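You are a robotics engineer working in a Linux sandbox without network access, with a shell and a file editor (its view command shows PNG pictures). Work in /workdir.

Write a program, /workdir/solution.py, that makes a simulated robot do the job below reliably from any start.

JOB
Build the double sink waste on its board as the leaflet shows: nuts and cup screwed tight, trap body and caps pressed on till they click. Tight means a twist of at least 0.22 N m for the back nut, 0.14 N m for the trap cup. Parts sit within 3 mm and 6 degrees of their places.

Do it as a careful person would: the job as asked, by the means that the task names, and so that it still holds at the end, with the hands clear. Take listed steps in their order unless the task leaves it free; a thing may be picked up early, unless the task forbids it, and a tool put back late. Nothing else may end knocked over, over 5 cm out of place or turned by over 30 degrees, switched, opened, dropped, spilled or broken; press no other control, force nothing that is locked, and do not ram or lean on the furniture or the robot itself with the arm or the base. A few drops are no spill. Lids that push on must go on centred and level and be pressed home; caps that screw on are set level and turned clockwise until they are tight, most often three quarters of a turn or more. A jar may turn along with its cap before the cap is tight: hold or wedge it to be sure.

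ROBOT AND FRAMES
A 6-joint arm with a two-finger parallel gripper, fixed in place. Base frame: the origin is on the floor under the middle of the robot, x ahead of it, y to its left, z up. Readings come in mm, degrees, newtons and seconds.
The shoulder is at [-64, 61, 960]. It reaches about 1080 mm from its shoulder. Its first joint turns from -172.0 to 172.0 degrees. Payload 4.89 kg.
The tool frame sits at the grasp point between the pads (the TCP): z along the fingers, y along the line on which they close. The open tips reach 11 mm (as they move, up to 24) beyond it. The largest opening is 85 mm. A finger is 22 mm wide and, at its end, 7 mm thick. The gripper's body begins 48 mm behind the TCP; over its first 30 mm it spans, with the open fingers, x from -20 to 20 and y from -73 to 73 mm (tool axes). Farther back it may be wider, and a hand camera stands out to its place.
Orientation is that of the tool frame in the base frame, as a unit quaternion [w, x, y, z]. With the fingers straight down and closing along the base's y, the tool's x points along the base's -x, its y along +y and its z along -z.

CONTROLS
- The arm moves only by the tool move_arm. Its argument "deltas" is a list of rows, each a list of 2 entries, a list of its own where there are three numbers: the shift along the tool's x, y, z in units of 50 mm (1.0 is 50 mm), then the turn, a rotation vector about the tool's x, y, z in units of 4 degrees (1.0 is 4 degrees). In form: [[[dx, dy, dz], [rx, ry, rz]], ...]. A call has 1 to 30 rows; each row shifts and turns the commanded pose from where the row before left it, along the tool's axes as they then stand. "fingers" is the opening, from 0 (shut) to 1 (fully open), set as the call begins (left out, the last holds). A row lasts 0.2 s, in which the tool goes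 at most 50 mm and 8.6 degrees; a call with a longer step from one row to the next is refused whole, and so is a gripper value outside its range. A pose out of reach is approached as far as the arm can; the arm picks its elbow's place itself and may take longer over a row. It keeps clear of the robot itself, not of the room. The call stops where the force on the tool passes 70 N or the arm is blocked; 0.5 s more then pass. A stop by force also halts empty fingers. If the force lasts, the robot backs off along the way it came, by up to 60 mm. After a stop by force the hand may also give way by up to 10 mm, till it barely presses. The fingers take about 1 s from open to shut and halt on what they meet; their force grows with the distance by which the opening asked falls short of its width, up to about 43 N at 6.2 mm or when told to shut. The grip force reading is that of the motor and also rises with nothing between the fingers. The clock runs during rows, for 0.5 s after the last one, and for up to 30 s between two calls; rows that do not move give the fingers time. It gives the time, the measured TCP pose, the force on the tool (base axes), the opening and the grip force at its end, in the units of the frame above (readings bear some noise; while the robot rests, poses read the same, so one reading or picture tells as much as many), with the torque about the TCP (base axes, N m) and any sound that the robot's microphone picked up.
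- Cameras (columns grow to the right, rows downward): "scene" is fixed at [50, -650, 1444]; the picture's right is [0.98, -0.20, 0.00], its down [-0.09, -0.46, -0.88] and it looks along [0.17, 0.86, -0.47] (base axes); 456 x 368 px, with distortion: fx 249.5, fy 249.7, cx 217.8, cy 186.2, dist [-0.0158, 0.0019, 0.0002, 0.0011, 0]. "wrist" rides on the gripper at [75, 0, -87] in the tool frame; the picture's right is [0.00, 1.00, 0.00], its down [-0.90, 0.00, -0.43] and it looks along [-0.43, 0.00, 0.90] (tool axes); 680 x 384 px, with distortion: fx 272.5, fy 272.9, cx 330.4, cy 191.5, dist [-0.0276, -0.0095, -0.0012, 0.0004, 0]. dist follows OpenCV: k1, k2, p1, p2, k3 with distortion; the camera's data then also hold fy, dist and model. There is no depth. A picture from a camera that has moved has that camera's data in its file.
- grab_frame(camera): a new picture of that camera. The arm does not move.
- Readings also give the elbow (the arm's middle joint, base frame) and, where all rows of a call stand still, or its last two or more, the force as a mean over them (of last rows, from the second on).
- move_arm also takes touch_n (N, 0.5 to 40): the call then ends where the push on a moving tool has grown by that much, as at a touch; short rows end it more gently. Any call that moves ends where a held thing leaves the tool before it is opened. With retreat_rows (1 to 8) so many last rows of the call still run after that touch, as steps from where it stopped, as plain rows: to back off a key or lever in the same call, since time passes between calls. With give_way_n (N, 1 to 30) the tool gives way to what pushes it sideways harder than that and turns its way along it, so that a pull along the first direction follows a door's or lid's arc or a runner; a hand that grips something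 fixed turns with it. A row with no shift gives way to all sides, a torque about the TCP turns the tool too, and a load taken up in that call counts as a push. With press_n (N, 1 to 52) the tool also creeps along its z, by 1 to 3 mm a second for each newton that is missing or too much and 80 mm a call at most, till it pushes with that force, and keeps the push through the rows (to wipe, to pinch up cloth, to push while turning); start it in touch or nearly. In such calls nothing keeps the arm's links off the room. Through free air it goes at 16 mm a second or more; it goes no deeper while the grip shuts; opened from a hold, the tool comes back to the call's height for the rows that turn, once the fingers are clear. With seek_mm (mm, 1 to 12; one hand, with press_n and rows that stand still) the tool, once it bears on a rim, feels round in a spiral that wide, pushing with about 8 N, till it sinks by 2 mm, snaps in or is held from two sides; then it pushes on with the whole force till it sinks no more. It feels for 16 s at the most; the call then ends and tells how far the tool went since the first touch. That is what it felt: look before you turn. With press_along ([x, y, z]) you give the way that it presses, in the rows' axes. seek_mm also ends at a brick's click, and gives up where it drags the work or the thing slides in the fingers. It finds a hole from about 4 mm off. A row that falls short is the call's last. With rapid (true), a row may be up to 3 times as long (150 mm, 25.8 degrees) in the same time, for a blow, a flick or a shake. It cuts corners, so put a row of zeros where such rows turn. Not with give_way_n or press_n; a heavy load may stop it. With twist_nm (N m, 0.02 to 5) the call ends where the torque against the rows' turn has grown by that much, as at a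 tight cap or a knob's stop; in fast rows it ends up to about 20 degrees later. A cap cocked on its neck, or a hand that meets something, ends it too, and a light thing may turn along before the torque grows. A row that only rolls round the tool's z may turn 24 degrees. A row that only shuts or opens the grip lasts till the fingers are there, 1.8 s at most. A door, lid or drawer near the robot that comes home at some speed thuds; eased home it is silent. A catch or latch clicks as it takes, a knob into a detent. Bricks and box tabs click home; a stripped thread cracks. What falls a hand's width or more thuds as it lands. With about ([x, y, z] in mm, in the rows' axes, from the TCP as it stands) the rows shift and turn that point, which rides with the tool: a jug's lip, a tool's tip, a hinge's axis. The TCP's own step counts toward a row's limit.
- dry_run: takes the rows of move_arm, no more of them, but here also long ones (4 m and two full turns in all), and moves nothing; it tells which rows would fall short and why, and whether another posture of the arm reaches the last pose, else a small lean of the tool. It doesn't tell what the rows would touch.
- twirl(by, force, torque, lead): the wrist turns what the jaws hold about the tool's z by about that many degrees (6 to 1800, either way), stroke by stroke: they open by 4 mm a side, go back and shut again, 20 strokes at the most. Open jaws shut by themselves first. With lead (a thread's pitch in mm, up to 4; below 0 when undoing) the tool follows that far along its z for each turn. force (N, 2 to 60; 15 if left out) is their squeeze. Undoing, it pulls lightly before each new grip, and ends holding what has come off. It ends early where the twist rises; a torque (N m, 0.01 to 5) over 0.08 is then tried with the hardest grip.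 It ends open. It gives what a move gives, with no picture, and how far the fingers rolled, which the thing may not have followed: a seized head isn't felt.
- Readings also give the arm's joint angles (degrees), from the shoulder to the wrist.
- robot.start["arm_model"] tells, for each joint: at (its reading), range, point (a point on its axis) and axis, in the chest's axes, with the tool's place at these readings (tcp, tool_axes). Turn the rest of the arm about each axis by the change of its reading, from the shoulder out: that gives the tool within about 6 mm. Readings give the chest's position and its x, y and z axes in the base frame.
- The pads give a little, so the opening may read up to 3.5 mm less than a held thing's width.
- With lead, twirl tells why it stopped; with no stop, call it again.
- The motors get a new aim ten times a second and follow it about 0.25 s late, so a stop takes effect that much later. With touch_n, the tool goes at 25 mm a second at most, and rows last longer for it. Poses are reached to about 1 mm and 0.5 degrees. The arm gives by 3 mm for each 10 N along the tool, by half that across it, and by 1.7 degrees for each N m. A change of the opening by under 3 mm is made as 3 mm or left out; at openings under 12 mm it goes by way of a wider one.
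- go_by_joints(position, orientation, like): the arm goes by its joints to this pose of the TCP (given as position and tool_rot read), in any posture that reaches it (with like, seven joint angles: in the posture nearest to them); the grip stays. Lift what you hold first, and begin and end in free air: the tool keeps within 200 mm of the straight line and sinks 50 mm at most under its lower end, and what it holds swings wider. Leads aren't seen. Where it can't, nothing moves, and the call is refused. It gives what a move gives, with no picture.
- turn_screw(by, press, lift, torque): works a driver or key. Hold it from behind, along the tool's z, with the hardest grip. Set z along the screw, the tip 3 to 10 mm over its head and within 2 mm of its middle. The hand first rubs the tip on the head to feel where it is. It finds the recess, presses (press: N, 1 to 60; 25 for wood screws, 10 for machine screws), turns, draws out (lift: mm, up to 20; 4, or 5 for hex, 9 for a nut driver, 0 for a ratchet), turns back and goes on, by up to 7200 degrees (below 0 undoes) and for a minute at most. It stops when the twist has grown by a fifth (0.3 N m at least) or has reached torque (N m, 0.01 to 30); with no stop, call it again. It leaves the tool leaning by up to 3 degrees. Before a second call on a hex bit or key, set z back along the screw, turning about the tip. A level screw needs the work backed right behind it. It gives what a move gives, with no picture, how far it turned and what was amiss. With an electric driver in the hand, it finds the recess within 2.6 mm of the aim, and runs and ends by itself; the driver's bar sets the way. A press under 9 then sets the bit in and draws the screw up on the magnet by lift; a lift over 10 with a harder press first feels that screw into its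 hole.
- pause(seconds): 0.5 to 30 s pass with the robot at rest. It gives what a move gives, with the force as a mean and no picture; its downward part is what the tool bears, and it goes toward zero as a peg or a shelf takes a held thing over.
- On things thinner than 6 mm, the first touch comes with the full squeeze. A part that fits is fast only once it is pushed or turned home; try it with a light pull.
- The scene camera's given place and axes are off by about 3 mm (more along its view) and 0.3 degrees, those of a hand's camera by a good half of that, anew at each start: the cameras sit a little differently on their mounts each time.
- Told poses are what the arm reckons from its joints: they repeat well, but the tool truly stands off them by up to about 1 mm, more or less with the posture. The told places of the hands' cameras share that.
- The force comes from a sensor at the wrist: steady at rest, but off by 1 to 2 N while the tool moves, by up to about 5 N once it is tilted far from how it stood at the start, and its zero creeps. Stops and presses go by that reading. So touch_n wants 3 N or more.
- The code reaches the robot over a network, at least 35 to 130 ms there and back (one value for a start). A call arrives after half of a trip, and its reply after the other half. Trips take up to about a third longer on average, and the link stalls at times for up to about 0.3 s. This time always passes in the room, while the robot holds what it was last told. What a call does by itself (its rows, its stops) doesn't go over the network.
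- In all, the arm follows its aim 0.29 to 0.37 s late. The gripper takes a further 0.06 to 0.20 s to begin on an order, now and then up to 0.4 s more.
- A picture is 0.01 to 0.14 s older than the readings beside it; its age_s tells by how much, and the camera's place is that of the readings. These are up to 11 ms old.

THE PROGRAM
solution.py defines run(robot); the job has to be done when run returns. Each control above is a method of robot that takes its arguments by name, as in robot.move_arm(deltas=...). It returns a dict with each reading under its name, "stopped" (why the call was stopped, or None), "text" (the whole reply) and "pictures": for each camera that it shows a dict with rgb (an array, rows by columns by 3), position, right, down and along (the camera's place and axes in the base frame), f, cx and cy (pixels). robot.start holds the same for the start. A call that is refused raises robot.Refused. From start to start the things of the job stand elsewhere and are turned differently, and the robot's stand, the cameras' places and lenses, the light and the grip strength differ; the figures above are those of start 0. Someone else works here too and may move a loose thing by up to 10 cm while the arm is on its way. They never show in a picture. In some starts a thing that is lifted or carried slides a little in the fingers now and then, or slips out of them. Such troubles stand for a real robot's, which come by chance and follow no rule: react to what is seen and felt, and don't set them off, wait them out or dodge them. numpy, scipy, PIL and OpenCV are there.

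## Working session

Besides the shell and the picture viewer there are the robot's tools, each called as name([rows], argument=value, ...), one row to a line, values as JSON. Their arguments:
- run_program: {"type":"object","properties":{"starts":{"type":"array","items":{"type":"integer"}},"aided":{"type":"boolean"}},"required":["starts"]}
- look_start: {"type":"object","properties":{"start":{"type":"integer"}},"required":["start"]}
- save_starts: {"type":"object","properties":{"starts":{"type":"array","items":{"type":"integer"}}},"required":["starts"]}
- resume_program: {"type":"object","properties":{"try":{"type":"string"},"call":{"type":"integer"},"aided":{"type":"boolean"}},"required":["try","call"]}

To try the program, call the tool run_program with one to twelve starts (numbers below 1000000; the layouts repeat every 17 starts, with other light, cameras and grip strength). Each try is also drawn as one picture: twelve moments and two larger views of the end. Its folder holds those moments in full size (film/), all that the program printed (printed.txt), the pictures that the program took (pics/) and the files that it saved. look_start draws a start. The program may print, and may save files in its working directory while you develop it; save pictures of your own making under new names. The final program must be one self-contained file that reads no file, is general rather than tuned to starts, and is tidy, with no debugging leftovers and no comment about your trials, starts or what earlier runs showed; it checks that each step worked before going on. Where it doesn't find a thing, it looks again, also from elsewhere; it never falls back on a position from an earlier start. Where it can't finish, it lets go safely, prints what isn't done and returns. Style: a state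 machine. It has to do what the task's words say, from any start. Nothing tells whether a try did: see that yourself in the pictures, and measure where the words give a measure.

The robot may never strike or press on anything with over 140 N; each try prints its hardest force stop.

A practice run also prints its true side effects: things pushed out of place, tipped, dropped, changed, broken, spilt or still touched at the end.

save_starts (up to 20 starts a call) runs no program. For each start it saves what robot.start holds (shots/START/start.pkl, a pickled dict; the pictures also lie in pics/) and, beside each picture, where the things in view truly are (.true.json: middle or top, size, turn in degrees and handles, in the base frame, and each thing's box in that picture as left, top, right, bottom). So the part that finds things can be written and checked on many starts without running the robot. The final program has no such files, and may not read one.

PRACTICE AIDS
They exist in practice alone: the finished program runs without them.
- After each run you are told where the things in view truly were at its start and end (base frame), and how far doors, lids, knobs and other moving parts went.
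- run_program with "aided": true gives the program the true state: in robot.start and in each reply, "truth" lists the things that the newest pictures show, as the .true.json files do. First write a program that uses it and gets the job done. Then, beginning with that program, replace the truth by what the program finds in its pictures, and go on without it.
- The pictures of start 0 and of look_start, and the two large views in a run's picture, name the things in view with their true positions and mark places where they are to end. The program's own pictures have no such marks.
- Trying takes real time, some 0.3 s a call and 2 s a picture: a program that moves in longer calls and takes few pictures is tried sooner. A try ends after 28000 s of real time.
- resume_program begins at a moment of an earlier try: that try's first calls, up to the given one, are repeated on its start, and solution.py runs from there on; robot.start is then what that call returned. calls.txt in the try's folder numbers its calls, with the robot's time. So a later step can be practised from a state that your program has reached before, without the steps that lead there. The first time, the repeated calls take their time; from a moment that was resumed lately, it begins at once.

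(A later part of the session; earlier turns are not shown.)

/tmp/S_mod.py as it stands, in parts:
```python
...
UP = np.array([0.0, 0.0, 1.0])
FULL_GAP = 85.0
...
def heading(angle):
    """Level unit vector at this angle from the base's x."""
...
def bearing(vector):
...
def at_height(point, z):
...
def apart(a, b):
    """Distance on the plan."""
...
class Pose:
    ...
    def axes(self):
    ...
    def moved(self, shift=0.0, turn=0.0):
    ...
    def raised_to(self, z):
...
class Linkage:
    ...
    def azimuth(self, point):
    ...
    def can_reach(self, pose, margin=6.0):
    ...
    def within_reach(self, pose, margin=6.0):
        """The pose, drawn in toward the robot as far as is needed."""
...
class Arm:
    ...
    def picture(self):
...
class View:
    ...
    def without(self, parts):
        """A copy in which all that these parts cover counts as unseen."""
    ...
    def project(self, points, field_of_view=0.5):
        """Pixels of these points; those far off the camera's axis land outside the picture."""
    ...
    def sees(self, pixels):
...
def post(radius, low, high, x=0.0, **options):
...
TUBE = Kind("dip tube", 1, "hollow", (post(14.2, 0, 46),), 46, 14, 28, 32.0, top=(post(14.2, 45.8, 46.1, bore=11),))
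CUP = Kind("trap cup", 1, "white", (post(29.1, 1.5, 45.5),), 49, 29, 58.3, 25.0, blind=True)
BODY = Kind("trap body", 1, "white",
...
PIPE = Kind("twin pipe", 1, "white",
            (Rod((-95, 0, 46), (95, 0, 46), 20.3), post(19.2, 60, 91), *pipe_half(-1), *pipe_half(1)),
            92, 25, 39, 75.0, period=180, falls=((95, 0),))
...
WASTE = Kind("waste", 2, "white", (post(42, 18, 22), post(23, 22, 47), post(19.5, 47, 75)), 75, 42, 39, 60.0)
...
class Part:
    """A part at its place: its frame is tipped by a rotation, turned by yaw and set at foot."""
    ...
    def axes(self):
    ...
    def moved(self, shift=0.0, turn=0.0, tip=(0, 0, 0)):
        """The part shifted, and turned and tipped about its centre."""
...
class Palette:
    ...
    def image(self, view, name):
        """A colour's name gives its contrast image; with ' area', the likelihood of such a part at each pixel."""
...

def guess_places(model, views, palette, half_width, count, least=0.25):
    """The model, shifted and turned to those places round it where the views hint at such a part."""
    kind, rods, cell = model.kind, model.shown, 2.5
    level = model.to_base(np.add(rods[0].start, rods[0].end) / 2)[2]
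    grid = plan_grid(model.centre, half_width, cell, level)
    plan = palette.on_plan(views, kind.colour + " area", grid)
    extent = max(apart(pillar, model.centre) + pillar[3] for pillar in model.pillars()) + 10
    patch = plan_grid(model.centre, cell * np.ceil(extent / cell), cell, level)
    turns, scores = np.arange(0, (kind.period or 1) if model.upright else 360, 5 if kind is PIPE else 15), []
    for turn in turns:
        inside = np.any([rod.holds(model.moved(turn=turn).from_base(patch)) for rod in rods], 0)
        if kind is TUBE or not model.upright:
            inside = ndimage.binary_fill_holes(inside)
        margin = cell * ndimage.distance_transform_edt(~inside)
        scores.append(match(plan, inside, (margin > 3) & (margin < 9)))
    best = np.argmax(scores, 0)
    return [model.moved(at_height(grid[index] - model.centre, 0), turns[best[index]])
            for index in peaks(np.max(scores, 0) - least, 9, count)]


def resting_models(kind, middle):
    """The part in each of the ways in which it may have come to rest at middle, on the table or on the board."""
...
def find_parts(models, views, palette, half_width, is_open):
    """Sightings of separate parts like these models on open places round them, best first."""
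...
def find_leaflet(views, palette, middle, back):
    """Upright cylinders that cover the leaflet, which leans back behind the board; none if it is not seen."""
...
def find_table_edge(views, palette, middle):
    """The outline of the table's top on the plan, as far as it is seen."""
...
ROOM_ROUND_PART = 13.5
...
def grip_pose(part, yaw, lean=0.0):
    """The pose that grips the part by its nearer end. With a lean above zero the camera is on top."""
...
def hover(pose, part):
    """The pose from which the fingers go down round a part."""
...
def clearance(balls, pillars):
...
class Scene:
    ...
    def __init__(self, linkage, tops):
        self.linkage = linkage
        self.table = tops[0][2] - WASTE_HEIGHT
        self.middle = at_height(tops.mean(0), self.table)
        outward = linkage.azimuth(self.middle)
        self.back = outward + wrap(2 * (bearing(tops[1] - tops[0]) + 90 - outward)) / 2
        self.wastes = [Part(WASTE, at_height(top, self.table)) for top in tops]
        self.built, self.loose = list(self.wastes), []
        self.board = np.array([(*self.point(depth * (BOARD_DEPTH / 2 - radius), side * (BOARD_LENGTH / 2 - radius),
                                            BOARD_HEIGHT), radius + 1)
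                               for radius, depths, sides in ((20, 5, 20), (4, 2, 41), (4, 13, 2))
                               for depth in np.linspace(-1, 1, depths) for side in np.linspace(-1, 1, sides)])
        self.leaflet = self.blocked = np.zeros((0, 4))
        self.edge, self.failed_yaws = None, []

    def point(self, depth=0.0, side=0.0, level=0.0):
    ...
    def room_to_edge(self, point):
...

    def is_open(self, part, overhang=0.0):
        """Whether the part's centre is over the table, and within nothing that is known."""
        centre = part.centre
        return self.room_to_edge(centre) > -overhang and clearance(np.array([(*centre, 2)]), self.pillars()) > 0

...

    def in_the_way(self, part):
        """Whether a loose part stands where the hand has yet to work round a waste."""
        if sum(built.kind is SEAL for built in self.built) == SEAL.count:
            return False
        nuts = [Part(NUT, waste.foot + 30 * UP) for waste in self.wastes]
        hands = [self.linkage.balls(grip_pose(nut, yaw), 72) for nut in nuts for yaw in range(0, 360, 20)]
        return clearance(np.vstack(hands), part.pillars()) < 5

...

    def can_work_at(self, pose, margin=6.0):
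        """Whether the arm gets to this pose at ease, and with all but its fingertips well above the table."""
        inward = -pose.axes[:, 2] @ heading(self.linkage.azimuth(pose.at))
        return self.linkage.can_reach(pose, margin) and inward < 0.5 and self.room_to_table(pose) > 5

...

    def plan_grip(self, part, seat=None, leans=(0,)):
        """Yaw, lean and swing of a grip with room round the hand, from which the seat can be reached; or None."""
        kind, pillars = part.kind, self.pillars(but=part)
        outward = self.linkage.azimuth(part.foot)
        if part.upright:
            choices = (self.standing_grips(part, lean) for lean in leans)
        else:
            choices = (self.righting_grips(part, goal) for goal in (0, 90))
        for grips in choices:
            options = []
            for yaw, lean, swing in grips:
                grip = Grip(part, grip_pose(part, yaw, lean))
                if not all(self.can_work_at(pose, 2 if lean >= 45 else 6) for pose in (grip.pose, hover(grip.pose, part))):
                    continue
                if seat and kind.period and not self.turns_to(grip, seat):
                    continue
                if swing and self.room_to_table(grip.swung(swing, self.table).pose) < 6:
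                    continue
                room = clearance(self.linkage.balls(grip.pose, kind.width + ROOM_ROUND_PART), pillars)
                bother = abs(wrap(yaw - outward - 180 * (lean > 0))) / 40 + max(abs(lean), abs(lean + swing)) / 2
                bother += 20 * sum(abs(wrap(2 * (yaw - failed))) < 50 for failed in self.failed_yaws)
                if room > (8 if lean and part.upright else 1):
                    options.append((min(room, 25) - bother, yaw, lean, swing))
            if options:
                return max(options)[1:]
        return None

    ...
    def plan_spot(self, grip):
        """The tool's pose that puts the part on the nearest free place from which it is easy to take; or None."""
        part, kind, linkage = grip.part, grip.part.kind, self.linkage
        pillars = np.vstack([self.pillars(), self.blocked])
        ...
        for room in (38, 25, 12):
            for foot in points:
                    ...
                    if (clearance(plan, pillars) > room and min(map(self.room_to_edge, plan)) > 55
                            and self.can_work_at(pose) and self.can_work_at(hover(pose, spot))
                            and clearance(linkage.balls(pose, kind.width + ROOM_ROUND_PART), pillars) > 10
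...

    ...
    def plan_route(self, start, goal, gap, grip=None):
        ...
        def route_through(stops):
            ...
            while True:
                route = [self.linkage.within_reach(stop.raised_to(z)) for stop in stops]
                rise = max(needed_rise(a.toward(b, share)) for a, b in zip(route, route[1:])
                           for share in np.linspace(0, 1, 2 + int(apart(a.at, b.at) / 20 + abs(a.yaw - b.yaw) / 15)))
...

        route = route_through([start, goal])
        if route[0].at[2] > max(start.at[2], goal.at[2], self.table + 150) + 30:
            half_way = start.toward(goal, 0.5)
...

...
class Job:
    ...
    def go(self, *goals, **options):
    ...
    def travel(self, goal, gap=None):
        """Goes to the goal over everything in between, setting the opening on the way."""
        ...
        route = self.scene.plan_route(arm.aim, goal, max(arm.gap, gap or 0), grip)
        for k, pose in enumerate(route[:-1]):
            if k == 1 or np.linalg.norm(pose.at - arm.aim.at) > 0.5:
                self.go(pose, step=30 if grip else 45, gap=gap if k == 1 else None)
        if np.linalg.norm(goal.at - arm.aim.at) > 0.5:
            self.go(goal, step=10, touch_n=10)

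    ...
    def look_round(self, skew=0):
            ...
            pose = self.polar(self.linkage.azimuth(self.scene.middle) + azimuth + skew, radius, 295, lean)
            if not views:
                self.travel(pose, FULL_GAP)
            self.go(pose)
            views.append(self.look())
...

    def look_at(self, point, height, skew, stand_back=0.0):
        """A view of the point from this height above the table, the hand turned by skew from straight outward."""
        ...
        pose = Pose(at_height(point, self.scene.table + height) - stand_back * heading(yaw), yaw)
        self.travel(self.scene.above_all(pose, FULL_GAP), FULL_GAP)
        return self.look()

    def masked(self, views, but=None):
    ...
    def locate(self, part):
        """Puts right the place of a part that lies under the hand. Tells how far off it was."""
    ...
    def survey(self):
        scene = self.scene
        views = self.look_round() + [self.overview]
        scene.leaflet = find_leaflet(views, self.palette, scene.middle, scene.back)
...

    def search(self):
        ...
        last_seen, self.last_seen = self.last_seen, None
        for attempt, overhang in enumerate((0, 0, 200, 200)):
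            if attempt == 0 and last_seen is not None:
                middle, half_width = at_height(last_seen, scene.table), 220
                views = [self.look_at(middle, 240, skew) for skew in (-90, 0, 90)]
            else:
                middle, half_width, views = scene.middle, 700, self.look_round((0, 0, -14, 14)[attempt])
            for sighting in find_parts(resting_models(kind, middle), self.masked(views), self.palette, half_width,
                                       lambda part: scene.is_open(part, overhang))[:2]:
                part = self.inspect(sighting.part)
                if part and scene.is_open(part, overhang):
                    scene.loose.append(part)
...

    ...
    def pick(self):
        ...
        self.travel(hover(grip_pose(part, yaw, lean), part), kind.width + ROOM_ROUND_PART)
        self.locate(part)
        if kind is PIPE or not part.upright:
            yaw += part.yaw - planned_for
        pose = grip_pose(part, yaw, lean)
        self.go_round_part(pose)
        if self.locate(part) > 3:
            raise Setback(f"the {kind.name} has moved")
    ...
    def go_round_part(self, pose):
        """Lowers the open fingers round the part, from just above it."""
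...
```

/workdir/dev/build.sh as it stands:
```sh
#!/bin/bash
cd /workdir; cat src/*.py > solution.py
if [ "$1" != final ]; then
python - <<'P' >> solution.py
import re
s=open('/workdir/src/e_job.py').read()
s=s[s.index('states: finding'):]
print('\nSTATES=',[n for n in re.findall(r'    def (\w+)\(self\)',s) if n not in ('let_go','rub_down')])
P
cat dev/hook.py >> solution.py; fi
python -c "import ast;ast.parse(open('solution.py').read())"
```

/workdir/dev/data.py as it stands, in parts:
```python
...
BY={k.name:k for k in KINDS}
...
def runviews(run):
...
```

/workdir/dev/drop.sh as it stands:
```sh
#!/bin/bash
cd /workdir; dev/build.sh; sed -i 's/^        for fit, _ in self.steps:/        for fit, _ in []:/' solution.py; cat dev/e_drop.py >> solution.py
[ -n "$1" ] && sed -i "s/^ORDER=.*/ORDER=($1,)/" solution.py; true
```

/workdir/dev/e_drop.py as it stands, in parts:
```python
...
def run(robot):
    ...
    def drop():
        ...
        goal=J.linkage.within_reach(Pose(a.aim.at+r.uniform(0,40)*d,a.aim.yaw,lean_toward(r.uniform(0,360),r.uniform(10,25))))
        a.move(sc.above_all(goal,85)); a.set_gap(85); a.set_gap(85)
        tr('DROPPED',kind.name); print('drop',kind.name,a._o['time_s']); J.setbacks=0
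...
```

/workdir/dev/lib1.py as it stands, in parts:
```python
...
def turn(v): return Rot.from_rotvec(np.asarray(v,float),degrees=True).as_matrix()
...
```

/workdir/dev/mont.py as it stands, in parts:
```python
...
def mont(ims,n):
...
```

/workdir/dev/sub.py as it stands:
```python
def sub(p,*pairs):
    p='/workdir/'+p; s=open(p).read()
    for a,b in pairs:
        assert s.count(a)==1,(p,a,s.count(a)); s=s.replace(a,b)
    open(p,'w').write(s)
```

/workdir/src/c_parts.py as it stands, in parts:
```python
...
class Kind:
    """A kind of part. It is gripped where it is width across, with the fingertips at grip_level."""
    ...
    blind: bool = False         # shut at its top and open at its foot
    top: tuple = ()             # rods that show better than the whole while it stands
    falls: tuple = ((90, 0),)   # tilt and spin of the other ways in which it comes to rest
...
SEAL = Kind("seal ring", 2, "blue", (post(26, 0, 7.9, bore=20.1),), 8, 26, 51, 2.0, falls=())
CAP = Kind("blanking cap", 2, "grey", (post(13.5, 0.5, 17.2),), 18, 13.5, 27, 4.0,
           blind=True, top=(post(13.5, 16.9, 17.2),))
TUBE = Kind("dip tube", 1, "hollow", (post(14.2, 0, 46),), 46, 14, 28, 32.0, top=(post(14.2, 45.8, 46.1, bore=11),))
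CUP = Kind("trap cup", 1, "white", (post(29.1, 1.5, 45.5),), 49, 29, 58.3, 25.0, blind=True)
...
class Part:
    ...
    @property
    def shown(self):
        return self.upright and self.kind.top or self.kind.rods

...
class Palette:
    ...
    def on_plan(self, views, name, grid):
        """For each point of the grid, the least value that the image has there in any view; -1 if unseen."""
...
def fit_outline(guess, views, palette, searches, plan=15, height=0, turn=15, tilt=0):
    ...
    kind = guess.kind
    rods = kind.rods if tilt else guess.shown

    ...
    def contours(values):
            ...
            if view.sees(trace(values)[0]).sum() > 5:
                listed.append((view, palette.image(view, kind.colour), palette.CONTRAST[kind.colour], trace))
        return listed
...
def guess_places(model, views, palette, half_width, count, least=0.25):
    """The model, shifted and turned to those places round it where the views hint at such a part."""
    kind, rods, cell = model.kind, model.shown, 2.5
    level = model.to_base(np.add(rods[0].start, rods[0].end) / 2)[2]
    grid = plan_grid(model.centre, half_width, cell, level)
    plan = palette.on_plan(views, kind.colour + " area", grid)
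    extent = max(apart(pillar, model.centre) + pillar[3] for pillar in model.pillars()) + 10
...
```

View /workdir/runs/036_start55/film.png

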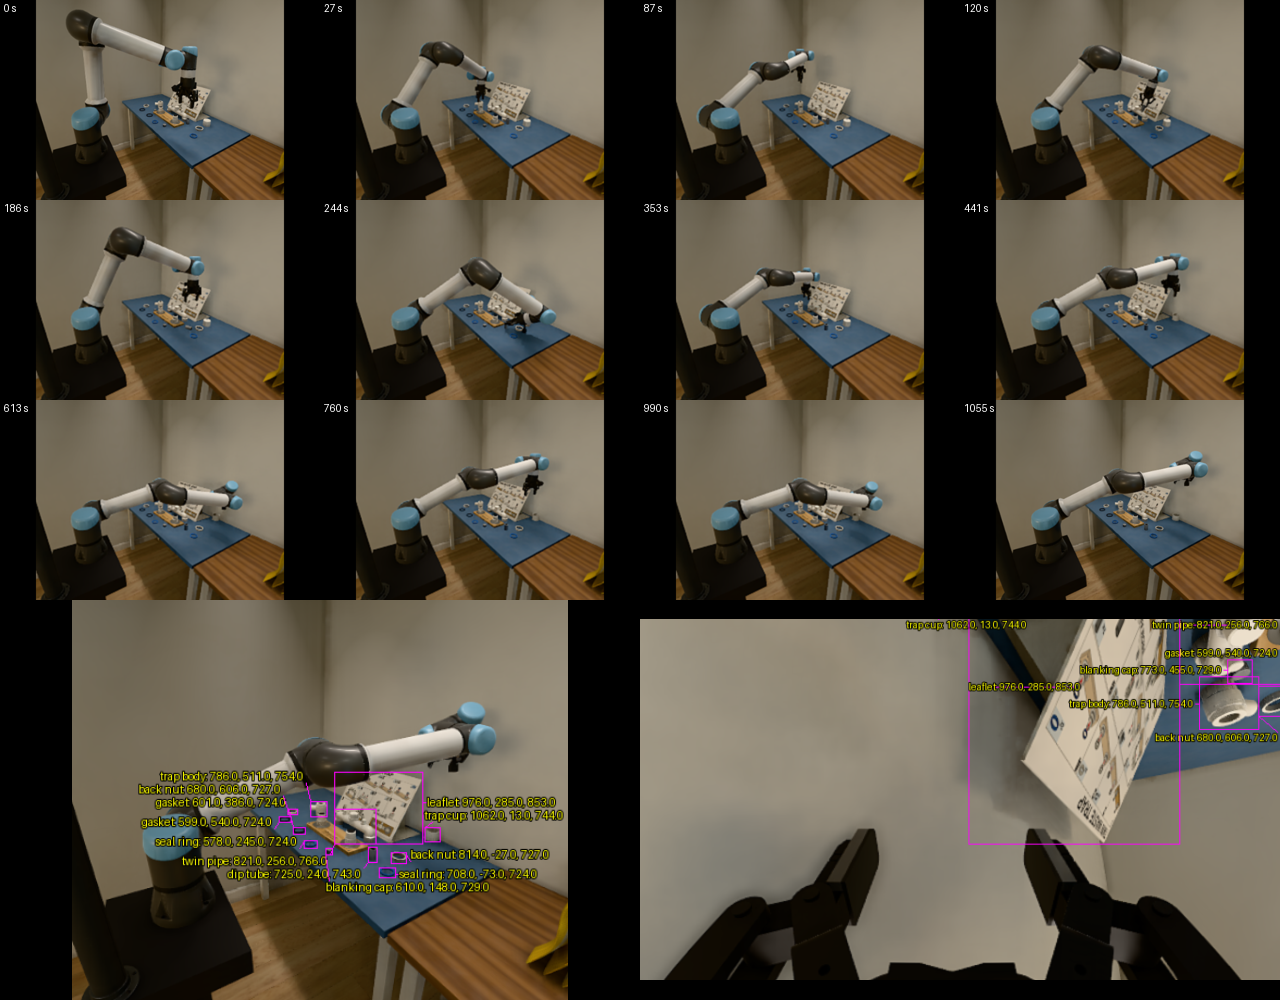

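```bash
cd /workdir; grep -n "passed its limit\|TOUCH" runs/036_start55/trace.txt | sed -n '/l4[0-9]/p' | cut -c1-150 | tail -14 | head -8; cat > /tmp/t8.py <<'E'
import sys; sys.path.insert(0,'/workdir/dev')
from data import *
d=runviews('036_start55'); sc=d['scene']; V=[P['view'] for P in d['pics'] if P['tag']=='survey'][:7]+[d['over']]
E=find_table_edge(V,d['pal'],sc.middle)[:,0]; print(sc.middle,sc.back); print(E.T)
d=runviews('036_start54'); ims=[]
for i,P in enumerate(d['pics']):
    if 'inspect' in P:
        print(i,P['inspect'][:2],P['inspect'][3])
        for Q in d['pics'][i-5:i+1]:
            v=Q['view']; p=v.project(P['inspect'][1][None]+(0,0,14))[0]; im=cv2.getRectSubPix(v.rgb,(140,140),tuple(p))[...,::-1]
            ims.append(cv2.resize(im,None,fx=1.5,fy=1.5).clip(0,255).astype(np.uint8)[::-1,::-1])
cv2.imwrite('/tmp/m.png',mont(ims,6))
E
OMP_NUM_THREADS=1 python /tmp/t8.py; grep cand runs/036_start54/trace.txt
```

```text
301: 216  427.3 n7  [1056.6, 5.3, 871.7] y51.8 l45.3 F [-5.8 -2.  -2.1] Mz -0.3 g 72.0 {'touch_n': 10} row 2: TOUCH 
344: 250  490.5 n7  [1057.4, 4.5, 871.8] y52.2 l45.5 F [-1.   0.  -1.2] Mz -0.03 g 72.4 {'touch_n': 10} row 2: the force on the tool passed its limit 
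386: 283  552.2 n13 [1053.6, 4.8, 873.4] y56.8 l42.8 F [-2.1  0.4  1.1] Mz -0.12 g 72.4 {'gap': 71.8} row 13: the force on the tool passed its limit a
429: 317  614.5 n7  [1056.4, 5.5, 873.5] y52.2 l45.3 F [-5.7  0.2 -1.5] Mz -0.23 g 72.0 {'touch_n': 10} row 2: TOUCH {'stops so far': '2, the hardest 
471: 350  676.0 n13 [1053.7, 4.7, 873.9] y55.9 l43.3 F [-0.7  1.2  0.9] Mz -0.03 g 72.0 {'gap': 71.8} row 13: the force on the tool passed its limit a
513: 383  738.8 n7  [1056.8, 5.6, 873.5] y52.2 l45.3 F [-6.5 -0.9 -1.3] Mz -0.33 g 72.0 {'touch_n': 10} row 2: TOUCH {'stops so far': '3, the hardest 
554: 415  800.1 n13 [1054.3, 5.6, 873.0] y55.3 l43.7 F [ 1.1  1.1 -0.1] Mz 0.01 g 72.0 {'gap': 71.8} row 13: the force on the tool passed its limit at
596: 448  862.3 n7  [1056.7, 5.5, 873.2] y52.1 l45.3 F [-5.4 -1.7 -1. ] Mz -0.26 g 72.0 {'touch_n': 10} row 2: TOUCH {'stops so far': '4, the hardest 
[710.22 250.12 719.21] 0.031088425140172404
[[1086.22 1078.22  502.22  502.22  510.22 1086.22]
 [ 802.12  890.12  890.12  130.12 -261.88 -261.88]]
39 ('dip tube', array([1035.54,    0.88,  720.21])) {'name': 'dip tube', 'centre': [514.0, -119.0, 734.0], 'size': [28.0, 28.0, 46.0], 'yaw': -176.0, 'tilt': 90, 'foot_top_z': [716.0, 753.0]}
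45 ('dip tube', array([1010.05,  749.46,  720.21])) {'name': 'dip tube', 'centre': [514.0, -119.0, 734.0], 'size': [28.0, 28.0, 46.0], 'yaw': -176.0, 'tilt': 90, 'foot_top_z': [716.0, 753.0]}
   cand dip tube centre [1035.5    0.9  734.4] bottom 720.2 tilt 90 dir 1 yaw 91 0.36
   cand dip tube centre [1010.   749.5  761.2] bottom 738.2 tilt 0 dir 0 yaw 0 0.33
```

View /tmp/m.png

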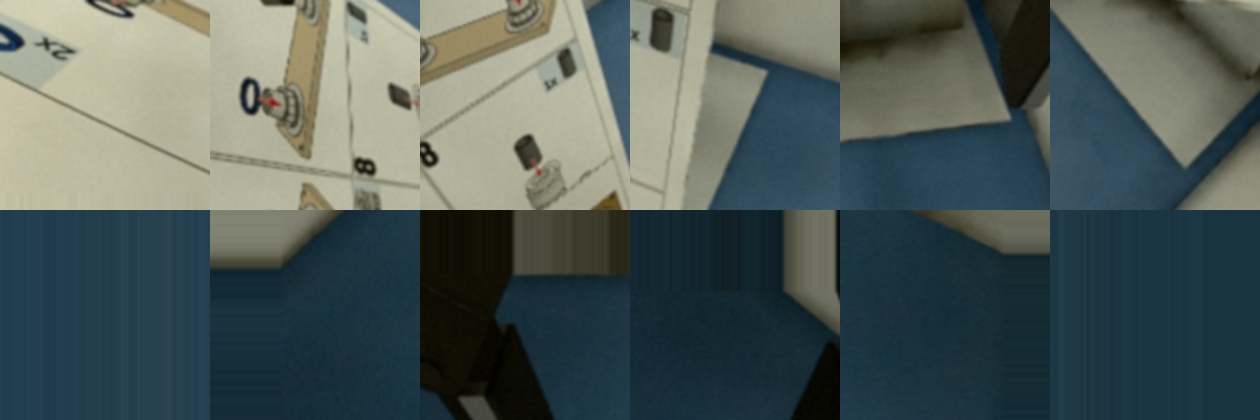

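```bash
cd /workdir; cat > /tmp/ed4.py <<'E'
import sys; sys.path.insert(0,'/workdir/dev')
from sub import sub
s=open('/workdir/src/d_plan.py').read()
def between(a,b,new):
    global s
    i=s.index(a); j=s.index(b,i); s=s[:i]+new+s[j:]
between('    def is_open(','    def in_the_way','''    def room_to_wall(self, balls, way):
        """Room between the balls and the wall that may stand at the table's edge in this direction."""
        return (self.edge[:, 0] @ heading(way)[:2]).max() - (balls[:, :3] @ heading(way) + balls[:, 3]).max()

    def is_open(self, part):
        """Whether a part could rest so: on the table or on something known, within nothing, and not too far off."""
        centre = part.centre
        if self.room_to_edge(centre) < -10 or apart(centre, self.linkage.hub) > 1120 or part.bottom < self.table - 5:
            return False
        pillars, plan = self.pillars(), part.pillars() * (1, 1, 0, 1) + (0, 0, part.bottom, 0)
        touched = (np.linalg.norm(plan[:, None, :2] - pillars[:, :2], axis=-1) < plan[:, None, 3] + pillars[:, 3]).any(0)
        return (part.bottom < pillars[touched, 2].max(initial=self.table) + 5
                and clearance(np.array([(*centre, 2)]), pillars) > 0)

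    def off_the_walls(self, pose):
        """The pose, drawn in till it is within reach and the hand is free to turn."""
        for way in self.walls:
            balls = np.vstack([self.linkage.balls(pose, FULL_GAP), (*pose.at, 110)])
            pose = pose.moved(min(0, self.room_to_wall(balls, way) - 10) * heading(way))
        return self.linkage.within_reach(pose)

    def above_all(self, pose):
        """The pose, drawn in and raised till the open hand is clear of everything."""
        pillars = self.pillars()
        while clearance(self.linkage.balls(self.off_the_walls(pose), FULL_GAP), pillars) < 15:
            pose = pose.moved(10 * UP)
        return self.off_the_walls(pose)

''')
between('    def can_work_at(','    def plan_grip','''    def can_work_at(self, pose, kind, margin=6.0):
        """Whether the arm gets to this pose at ease, clear of the table and the walls."""
        if not self.linkage.can_reach(pose, margin) or pose.axes[:, 2] @ heading(self.linkage.azimuth(pose.at)) < -0.5:
            return False
        balls = self.linkage.balls(pose, kind.width + ROOM_ROUND_PART)
        return self.room_to_table(pose) > 5 and all(self.room_to_wall(balls, way) > 0 for way in self.walls)

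    def room_to_table(self, pose):
        """Room under the hand and the wrist, leaving out the fingertips."""
        balls = self.linkage.balls(pose, 0)
        return (balls[:, 2] - balls[:, 3])[balls[:, 3] > 5].min() - self.table

''')
open('/workdir/src/d_plan.py','w').write(s)
sub('src/d_plan.py',
("self.can_work_at(pose, 2 if lean >= 45 else 6) for pose in (grip.pose, hover(grip.pose, part))","self.can_work_at(pose, kind, 2 if lean >= 45 else 6)\n                           for pose in (grip.pose, hover(grip.pose, part))"),
("self.can_work_at(pose) and self.can_work_at(hover(pose, spot))","self.can_work_at(pose, kind) and self.can_work_at(hover(pose, spot), kind)"),
("        self.edge, self.failed_yaws = None, []\n","        self.edge, self.walls = None, (self.back, self.back + 90)\n        self.failed_yaws = []\n"),
("""                route = [self.linkage.within_reach(stop.raised_to(z)) for stop in stops]
""","""                route = [self.off_the_walls(stop.raised_to(z)) for stop in stops]
                route = [self.linkage.within_reach(start.raised_to(z)), *route, self.linkage.within_reach(goal.raised_to(z))]
"""),
("self.table + 150) + 30:","self.table + 150) + 30:"),
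)
sub('src/e_job.py',
("""        for k, pose in enumerate(route[:-1]):
            if k == 1 or np.linalg.norm(pose.at - arm.aim.at) > 0.5:
                self.go(pose, step=30 if grip else 45, gap=gap if k == 1 else None)
        if np.linalg.norm(goal.at - arm.aim.at) > 0.5:
""","""        for k, (before, pose) in enumerate(zip([arm.aim] + route, route[:-1])):
            if k == 2 or np.linalg.norm(pose.at - before.at) > 0.5:
                self.go(pose, step=30 if grip else 45, gap=gap if k == 2 else None)
        if np.linalg.norm(goal.at - route[-2].at) > 0.5:
"""),
("self.scene.above_all(pose, FULL_GAP)","self.scene.above_all(pose)"),
("""        for attempt, overhang in enumerate((0, 0, 200, 200)):""","""        for attempt, skew in enumerate((0, 7, -14, 14)):"""),
("[self.look_at(middle, 240, skew) for skew in (-90, 0, 90)]","[self.look_at(middle, 240, turn) for turn in (-90, 0, 90)]"),
("scene.middle, 700, self.look_round((0, 0, -14, 14)[attempt])","scene.middle, 640, self.look_round(skew)"),
("""            for sighting in find_parts(resting_models(kind, middle), self.masked(views), self.palette, half_width,
                                       lambda part: scene.is_open(part, overhang))[:2]:""",
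"""            models = resting_models(kind, middle)
            for sighting in find_parts(models, self.masked(views), self.palette, half_width, scene.is_open)[:2]:"""),
("scene.is_open(part, overhang):","scene.is_open(part):"),
("""        self.locate(part)
        if kind is PIPE or not part.upright:
            yaw += part.yaw - planned_for
        pose = grip_pose(part, yaw, lean)
        self.go_round_part(pose)
        if self.locate(part) > 3:""","""        if part.upright:
            self.locate(part)
        pose = grip_pose(part, yaw + (part.yaw - planned_for) * (kind is PIPE), lean)
        self.go_round_part(pose)
        if part.upright and self.locate(part) > 3:"""),
("""        scene = self.scene
        views = self.look_round() + [self.overview]""","""        scene = self.scene
        views = self.look_round() + [self.overview]"""),
("""            if not views:
                self.travel(pose, FULL_GAP)
            self.go(pose)""","""            if not views and self.scene.edge is not None:
                self.travel(pose, FULL_GAP)
            self.go(pose)"""),
)
sub('src/c_parts.py',('(post(29.1, 1.5, 45.5),), 49','(post(29.1, 1.5, 45.5), post(25.5, 45.5, 49)), 49'))
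sub('dev/e_drop.py',('above_all(goal,85)','above_all(goal)'))
E
python /tmp/ed4.py
cat > /tmp/t9.py <<'E'
import sys; sys.path.insert(0,'/workdir/dev')
from data import *
import S_mod
rows=[]
def show(v,pal,c,names,size=70,z=2.2):
    p=v.project(np.array([c],float))[0]; out=[cv2.getRectSubPix(v.rgb,(size,size),tuple(p))[...,::-1]*1.3]
    for n,g in names:
        im=cv2.getRectSubPix(pal.image(v,n).astype(np.float32),(size,size),tuple(p)); out.append(np.dstack([im*g+(0 if 'area' in n else 60)]*3))
    return np.vstack([cv2.resize(o,None,fx=z,fy=z).clip(0,255).astype(np.uint8) for o in out])
N=[('white',400),('grey',300),('hollow area',250),('white area',250)]
d=runviews('036_start54')
for i,P in enumerate(d['pics']):
    if P['tag']=='search' and i<34 and P['view'].sees(P['view'].project(np.array([[514,-119,734.]])))[0]: rows.append(show(P['view'],d['pal'],(514,-119,734),N))
rows=rows[:5]
d=runviews('036_start51'); I=[i for i,P in enumerate(d['pics']) if 'inspect' in P]
for i in (I[0]-2,I[0]-8): rows.append(show(d['pics'][i]['view'],d['pal'],(802,162,734),N))
j=[i for i in I if d['pics'][i]['inspect'][0]=='blanking cap'][0]
for i in (j-1,j-3): rows.append(show(d['pics'][i]['view'],d['pal'],(643,101,733),N))
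cv2.imwrite('/tmp/m.png',np.hstack(rows))
E
OMP_NUM_THREADS=1 python /tmp/t9.py
```

```text
(no output)
```

View /tmp/m.png

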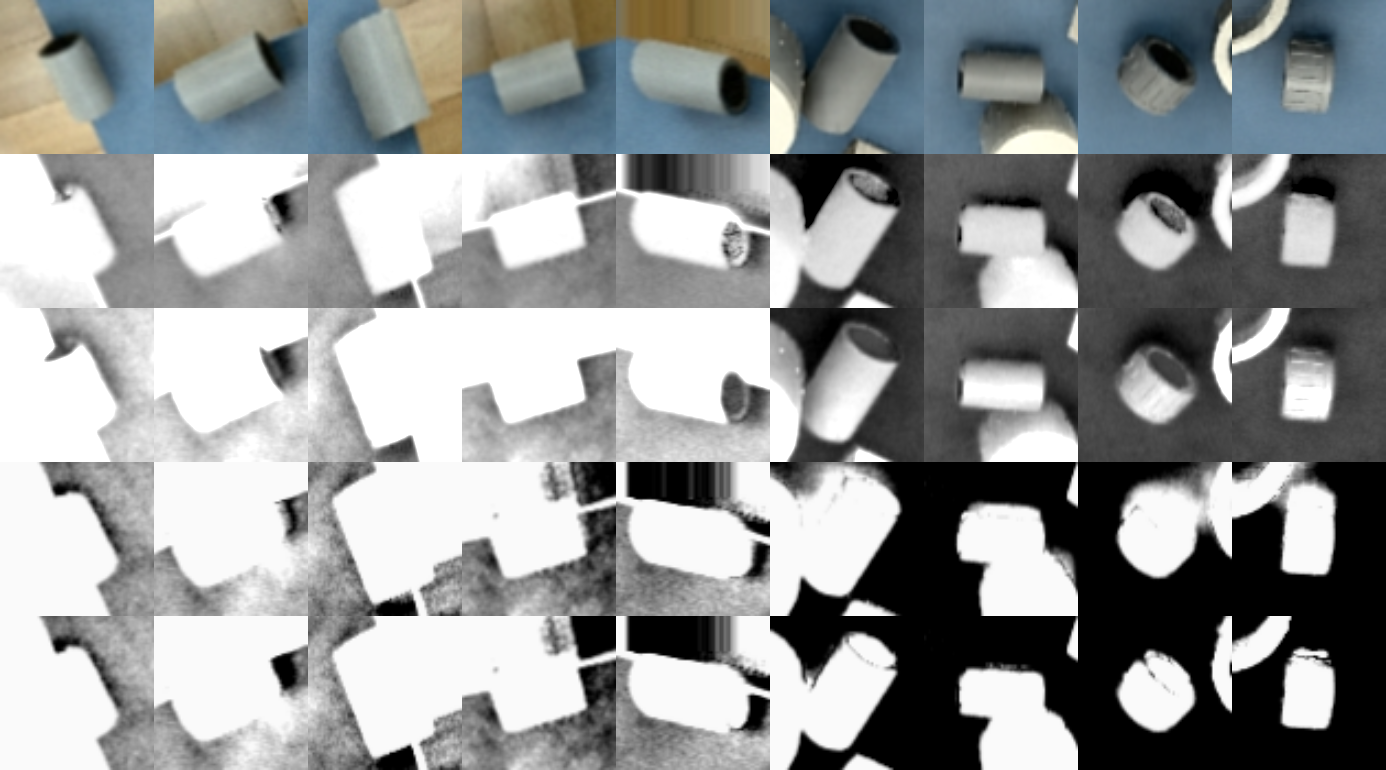

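```bash
cd /workdir; cat > /tmp/t10.py <<'E'
import sys,time; sys.path.insert(0,'/workdir/dev')
from data import *
import S_mod, dataclasses
BY['waste']=WASTE
def known(L): return [Part(BY[n],f,y,t) for n,f,y,t in L]
def ps(p): return 'None' if p is None else f'{p.centre.round(1)} bot {p.bottom:.1f} tilt {p.tilt:.0f} dir {bearing(p.axes[:,2]):.0f}'
for run in sys.argv[1:]:
    d=runviews(run); sc=d['scene']; pal=d['pal']; V=[P['view'] for P in d['pics'] if P['tag']=='survey'][:7]+[d['over']]
    sc.leaflet=find_leaflet(V,pal,sc.middle,sc.back); sc.edge=find_table_edge(V,pal,sc.middle); seen=set()
    for i,P in enumerate(d['pics']):
        if 'search' in P:
            name,mid,hw,n,K=P['search']; K=known(K); sc.loose=K[2:]; W=[Q['view'].without(K) for Q in d['pics'][i-n+1:i+1]]
            T=[t for Q in d['pics'][i-n+1:i+1] for t in Q['truth'] if t['name']==name]; key=(name,n,tuple(sorted({tuple(np.round(np.array(t['centre'])/5)) for t in T})))
            if key in seen or BY[name].colour=='white': continue
            seen.add(key)
            for col in (BY[name].colour,'white'):
                k=dataclasses.replace(BY[name],colour=col)
                F=find_parts(resting_models(k,at_height(mid,sc.table)),W,pal,hw,sc.is_open)
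                print(run,i,name,col,[(round(x.share,2),round(min([apart(t['centre'],x.part.centre) for t in T]+[999])),round(x.part.tilt)) for x in F[:4]])
E
export OMP_NUM_THREADS=1 OPENBLAS_NUM_THREADS=1; sed -i 's/least=0.25):/least=0.12):/' src/c_parts.py; python /tmp/t10.py 036_start54 036_start55 036_start51
```

```text
036_start54 26 dip tube hollow []
036_start54 26 dip tube white []
036_start54 33 dip tube hollow [(np.float64(0.36), 535, 90), (np.float64(0.34), 897, 90)]
036_start54 33 dip tube white [(np.float64(0.47), 277, 0), (np.float64(0.32), 900, 90)]
036_start55 22 dip tube hollow [(np.float64(0.83), 0, 90), (np.float64(0.37), 334, 90), (np.float64(0.34), 286, 0), (np.float64(0.32), 201, 90)]
036_start55 22 dip tube white [(np.float64(0.89), 0, 90)]
036_start55 44 dip tube hollow [(np.float64(1.0), 0, 0), (np.float64(0.42), 173, 90), (np.float64(0.34), 225, 90)]
036_start55 44 dip tube white [(np.float64(0.91), 0, 0), (np.float64(0.42), 228, 90)]
036_start55 55 blanking cap grey [(np.float64(0.98), 1, 0), (np.float64(0.37), 136, 90), (np.float64(0.35), 176, 90), (np.float64(0.34), 215, 0)]
036_start55 55 blanking cap white [(np.float64(0.71), 0, 0), (np.float64(0.38), 191, 90), (np.float64(0.3), 167, 0)]
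036_start51 28 dip tube hollow [(np.float64(0.75), 1, 90), (np.float64(0.5), 296, 90), (np.float64(0.32), 119, 0)]
036_start51 28 dip tube white [(np.float64(0.85), 1, 90), (np.float64(0.3), 285, 90)]
036_start51 94 dip tube hollow [(np.float64(0.84), 0, 90), (np.float64(0.36), 127, 90)]
036_start51 94 dip tube white [(np.float64(0.92), 0, 90)]
036_start51 116 dip tube hollow [(np.float64(1.0), 0, 0), (np.float64(0.31), 217, 0)]
036_start51 116 dip tube white [(np.float64(0.91), 1, 0)]
036_start51 127 blanking cap grey [(np.float64(0.85), 1, 90), (np.float64(0.36), 211, 0), (np.float64(0.33), 189, 0), (np.float64(0.33), 272, 90)]
036_start51 127 blanking cap white [(np.float64(0.87), 1, 90), (np.float64(0.33), 196, 90), (np.float64(0.32), 253, 0), (np.float64(0.3), 144, 0)]
036_start51 138 blanking cap grey [(np.float64(1.0), 1, 0), (np.float64(0.42), 114, 90), (np.float64(0.33), 223, 0), (np.float64(0.3), 186, 0)]
036_start51 138 blanking cap white [(np.float64(0.95), 1, 0), (np.float64(0.36), 121, 90), (np.float64(0.34), 112, 90), (np.float64(0.33), 231, 90)]
```

```bash
cd /workdir; cat > /tmp/ed5.py <<'E'
import sys; sys.path.insert(0,'/workdir/dev')
from sub import sub
sub('src/c_parts.py',
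("    top: tuple = ()             # rods that show better than the whole while it stands","    top: tuple = ()             # colour and rods of its top, where that shows better than the whole"),
('''CAP = Kind("blanking cap", 2, "grey", (post(13.5, 0.5, 17.2),), 18, 13.5, 27, 4.0,
           blind=True, top=(post(13.5, 16.9, 17.2),))
TUBE = Kind("dip tube", 1, "hollow", (post(14.2, 0, 46),), 46, 14, 28, 32.0, top=(post(14.2, 45.8, 46.1, bore=11),))''',
'''CAP = Kind("blanking cap", 2, "white", (post(13.5, 0.5, 17.2),), 18, 13.5, 27, 4.0,
           blind=True, top=("grey", (post(13.5, 16.9, 17.2),)))
TUBE = Kind("dip tube", 1, "white", (post(14.2, 0, 46),), 46, 14, 28, 32.0,
            top=("hollow", (post(14.2, 45.8, 46.1, bore=11),)))'''),
('''    def shown(self):
        return self.upright and self.kind.top or self.kind.rods''','''    def looks(self):
        """The colour and the rods by which it is known in a picture."""
        return self.kind.top if self.upright and self.kind.top else (self.kind.colour, self.kind.rods)'''),
('''    rods = kind.rods if tilt else guess.shown''','''    colour, rods = (kind.colour, kind.rods) if tilt else guess.looks'''),
('palette.image(view, kind.colour), palette.CONTRAST[kind.colour], trace','palette.image(view, colour), palette.CONTRAST[colour], trace'),
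('kind, rods, cell = model.kind, model.shown, 2.5','kind, (colour, rods), cell = model.kind, model.looks, 2.5'),
('palette.on_plan(views, kind.colour + " area", grid)','palette.on_plan(views, colour + " area", grid)'),
)
E
python /tmp/ed5.py; dev/drop.sh "CUP,BODY,CAP,PIPE,TUBE,CAP"
```

```text
(no output)
```

run_program(starts=[51,56,57,59], aided=true)

```text
start 51: the program ran to its end; ended at 1700 s after 588 calls; force stops 0; side effects: none; picture: runs/037_start51/film.png
truly, at the start (base frame, mm): twin pipe middle [774.0, 421.0, 766.0], turned 81.0 degrees; gasket middle [577.0, 579.0, 724.0], turned -27.0 degrees; seal ring middle [516.0, 422.0, 724.0], turned 39.0 degrees; gasket middle [548.0, 332.0, 724.0], turned -91.0 degrees; seal ring middle [528.0, 249.0, 724.0], turned -83.0 degrees; dip tube middle [745.0, 224.0, 743.0], turned -25.0 degrees; back nut middle [597.0, 719.0, 727.0], turned 105.0 degrees; blanking cap middle [572.0, 500.0, 729.0], turned 117.0 degrees; back nut middle [592.0, 93.0, 727.0], turned 155.0 degrees; blanking cap middle [672.0, 143.0, 729.0], turned -117.0 degrees; trap body middle [751.0, 634.0, 754.0], turned -166.0 degrees; trap cup middle [830.0, 121.0, 744.0], turned -150.0 degrees
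truly, at the end (base frame, mm): twin pipe middle [787.0, 450.0, 745.0], turned 97.0 degrees; gasket middle [577.0, 579.0, 724.0], turned -27.0 degrees; seal ring middle [516.0, 422.0, 724.0], turned 39.0 degrees; gasket middle [548.0, 332.0, 724.0], turned -91.0 degrees; seal ring middle [528.0, 249.0, 724.0], turned -83.0 degrees; dip tube middle [745.0, 224.0, 743.0], turned -25.0 degrees; back nut middle [597.0, 719.0, 727.0], turned 105.0 degrees; blanking cap middle [566.0, 468.0, 729.0], turned 120.0 degrees; back nut middle [592.0, 93.0, 727.0], turned 155.0 degrees; blanking cap middle [672.0, 143.0, 729.0], turned -117.0 degrees; trap body middle [675.0, -34.0, 754.0], turned 83.0 degrees; trap cup middle [780.0, 143.0, 744.0], turned -142.0 degrees; leaflet middle [937.0, 400.0, 853.0], turned -90.0 degrees
drop trap cup 161.4
drop trap body 303.3
drop blanking cap 556.1
drop twin pipe 618.1
pick: the grip on the twin pipe is 0.0 mm wide
pick: the grip on the twin pipe is 0.0 mm wide
pick: the grip on the twin pipe is 0.0 mm wide
pick: the grip on the twin pipe is 0.0 mm wide
pick: the grip on the twin pipe is 0.0 mm wide
pick: the grip on the twin pipe is 0.0 mm wide
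pick: the grip on the twin pipe is 0.0 mm wide
pick: the grip on the twin pipe is 0.0 mm wide
pick: the grip on the twin pipe is 0.0 mm wide
pick: the grip on the twin pipe is 0.0 mm wide
pick: the grip on the twin pipe is 0.0 mm wide
lost [] calls 588 time 1699.8 cpu 655

start 56: the program ran to its end; ended at 465 s after 189 calls; force stops 0; side effects: waste trap is still touched; picture: runs/037_start56/film.png
truly, at the start (base frame, mm): twin pipe middle [724.0, 231.0, 766.0], turned -95.0 degrees; gasket middle [478.0, 422.0, 724.0], turned 94.0 degrees; seal ring middle [512.0, 531.0, 724.0], turned -135.0 degrees; gasket middle [645.0, -105.0, 724.0], turned -113.0 degrees; seal ring middle [471.0, 88.0, 724.0], turned 163.0 degrees; dip tube middle [490.0, 233.0, 743.0], turned 124.0 degrees; back nut middle [602.0, 537.0, 727.0], turned 73.0 degrees; blanking cap middle [446.0, 313.0, 729.0], turned -31.0 degrees; back nut middle [826.0, -60.0, 727.0], turned -135.0 degrees; blanking cap middle [691.0, 25.0, 729.0], turned -9.0 degrees; trap body middle [771.0, 553.0, 754.0], turned -97.0 degrees; trap cup middle [616.0, 7.0, 744.0], turned -133.0 degrees; leaflet middle [884.0, 250.0, 853.0], turned -90.0 degrees
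truly, at the end (base frame, mm): twin pipe middle [724.0, 231.0, 766.0], turned -95.0 degrees; gasket middle [478.0, 422.0, 724.0], turned 94.0 degrees; seal ring middle [512.0, 531.0, 724.0], turned -135.0 degrees; gasket middle [645.0, -105.0, 724.0], turned -113.0 degrees; seal ring middle [471.0, 88.0, 724.0], turned 163.0 degrees; dip tube middle [490.0, 233.0, 743.0], turned 124.0 degrees; back nut middle [602.0, 537.0, 727.0], turned 73.0 degrees; blanking cap middle [446.0, 313.0, 729.0], turned -31.0 degrees; back nut middle [826.0, -60.0, 727.0], turned -135.0 degrees; trap body middle [775.0, 591.0, 801.0], turned 47.0 degrees; leaflet middle [884.0, 250.0, 853.0], turned -90.0 degrees
drop trap cup 133.1
drop trap body 342.9
set_aside: row 1 steps farther than a row can; nothing moved
finish: row 1 steps farther than a row can; nothing moved
lost [] calls 189 time 439.8 cpu 134

start 57: the program ran to its end; ended at 1197 s after 528 calls; force stops 0; side effects: none; picture: runs/037_start57/film.png
truly, at the start (base frame, mm): twin pipe middle [605.0, 365.0, 766.0], turned 4.0 degrees; gasket middle [722.0, 536.0, 724.0], turned -109.0 degrees; seal ring middle [448.0, 457.0, 724.0], turned 126.0 degrees; gasket middle [782.0, -51.0, 724.0], turned -37.0 degrees; seal ring middle [507.0, 286.0, 724.0], turned -176.0 degrees; dip tube middle [830.0, 32.0, 743.0], turned -124.0 degrees; back nut middle [782.0, 633.0, 727.0], turned 31.0 degrees; blanking cap middle [505.0, 170.0, 729.0], turned -30.0 degrees; back nut middle [557.0, 86.0, 727.0], turned 178.0 degrees; blanking cap middle [719.0, 185.0, 729.0], turned -27.0 degrees; trap body middle [595.0, 679.0, 754.0], turned 41.0 degrees; trap cup middle [681.0, 65.0, 744.0], turned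 -126.0 degrees
truly, at the end (base frame, mm): twin pipe middle [515.0, 633.0, 766.0], turned -51.0 degrees; gasket middle [722.0, 536.0, 724.0], turned -109.0 degrees; seal ring middle [448.0, 457.0, 724.0], turned 126.0 degrees; gasket middle [782.0, -51.0, 724.0], turned -37.0 degrees; seal ring middle [507.0, 286.0, 724.0], turned -176.0 degrees; dip tube middle [806.0, 57.0, 743.0], turned -131.0 degrees; back nut middle [910.0, -15.0, 727.0], turned 78.0 degrees; blanking cap middle [474.0, 210.0, 729.0], turned -136.0 degrees; back nut middle [557.0, 86.0, 727.0], turned 178.0 degrees; blanking cap middle [715.0, 391.0, 729.0], turned 115.0 degrees; trap body middle [600.0, 703.0, 754.0], turned -22.0 degrees; trap cup middle [685.0, -15.0, 744.0], turned 47.0 degrees; leaflet middle [876.0, 293.0, 853.0], turned -89.0 degrees
drop trap cup 206.1
drop trap body 345.3
drop blanking cap 614.0
drop twin pipe 742.8
drop dip tube 840.9
drop blanking cap 920.2
lost [] calls 528 time 1196.9 cpu 248

start 59: the program ran to its end; ended at 443 s after 192 calls; force stops 0; side effects: waste cap1 is still touched; picture: runs/037_start59/film.png
truly, at the start (base frame, mm): twin pipe middle [828.0, 265.0, 766.0], turned -83.0 degrees; gasket middle [578.0, 360.0, 724.0], turned -150.0 degrees; seal ring middle [623.0, 512.0, 724.0], turned 21.0 degrees; gasket middle [776.0, -63.0, 724.0], turned 60.0 degrees; seal ring middle [593.0, 201.0, 724.0], turned 158.0 degrees; dip tube middle [750.0, 64.0, 743.0], turned -121.0 degrees; back nut middle [749.0, 522.0, 727.0], turned 105.0 degrees; blanking cap middle [527.0, 156.0, 729.0], turned 71.0 degrees; back nut middle [829.0, 37.0, 727.0], turned -18.0 degrees; blanking cap middle [581.0, 100.0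, 729.0], turned -35.0 degrees; trap body middle [724.0, 653.0, 754.0], turned 127.0 degrees; trap cup middle [572.0, -10.0, 744.0], turned -113.0 degrees
truly, at the end (base frame, mm): twin pipe middle [828.0, 265.0, 766.0], turned -83.0 degrees; gasket middle [578.0, 360.0, 724.0], turned -150.0 degrees; seal ring middle [623.0, 512.0, 724.0], turned 21.0 degrees; gasket middle [776.0, -63.0, 724.0], turned 60.0 degrees; seal ring middle [594.0, 201.0, 724.0], turned 158.0 degrees; dip tube middle [750.0, 64.0, 743.0], turned -121.0 degrees; back nut middle [770.0, 530.0, 727.0], turned 106.0 degrees; blanking cap middle [556.0, 211.0, 820.0], turned -82.0 degrees; back nut middle [829.0, 37.0, 727.0], turned -18.0 degrees; blanking cap middle [581.0, 100.0, 729.0], turned -35.0 degrees; trap body middle [689.0, 611.0, 754.0], turned -42.0 degrees; trap cup middle [571.0, -72.0, 744.0], turned -112.0 degrees; leaflet middle [984.0, 300.0, 853.0], turned -90.0 degrees
drop: the trap cup is not where it was
drop trap body 212.6
drop blanking cap 379.6
set_aside: row 1 steps farther than a row can; nothing moved
finish: row 1 steps farther than a row can; nothing moved
lost [] calls 192 time 442.0 cpu 98
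```

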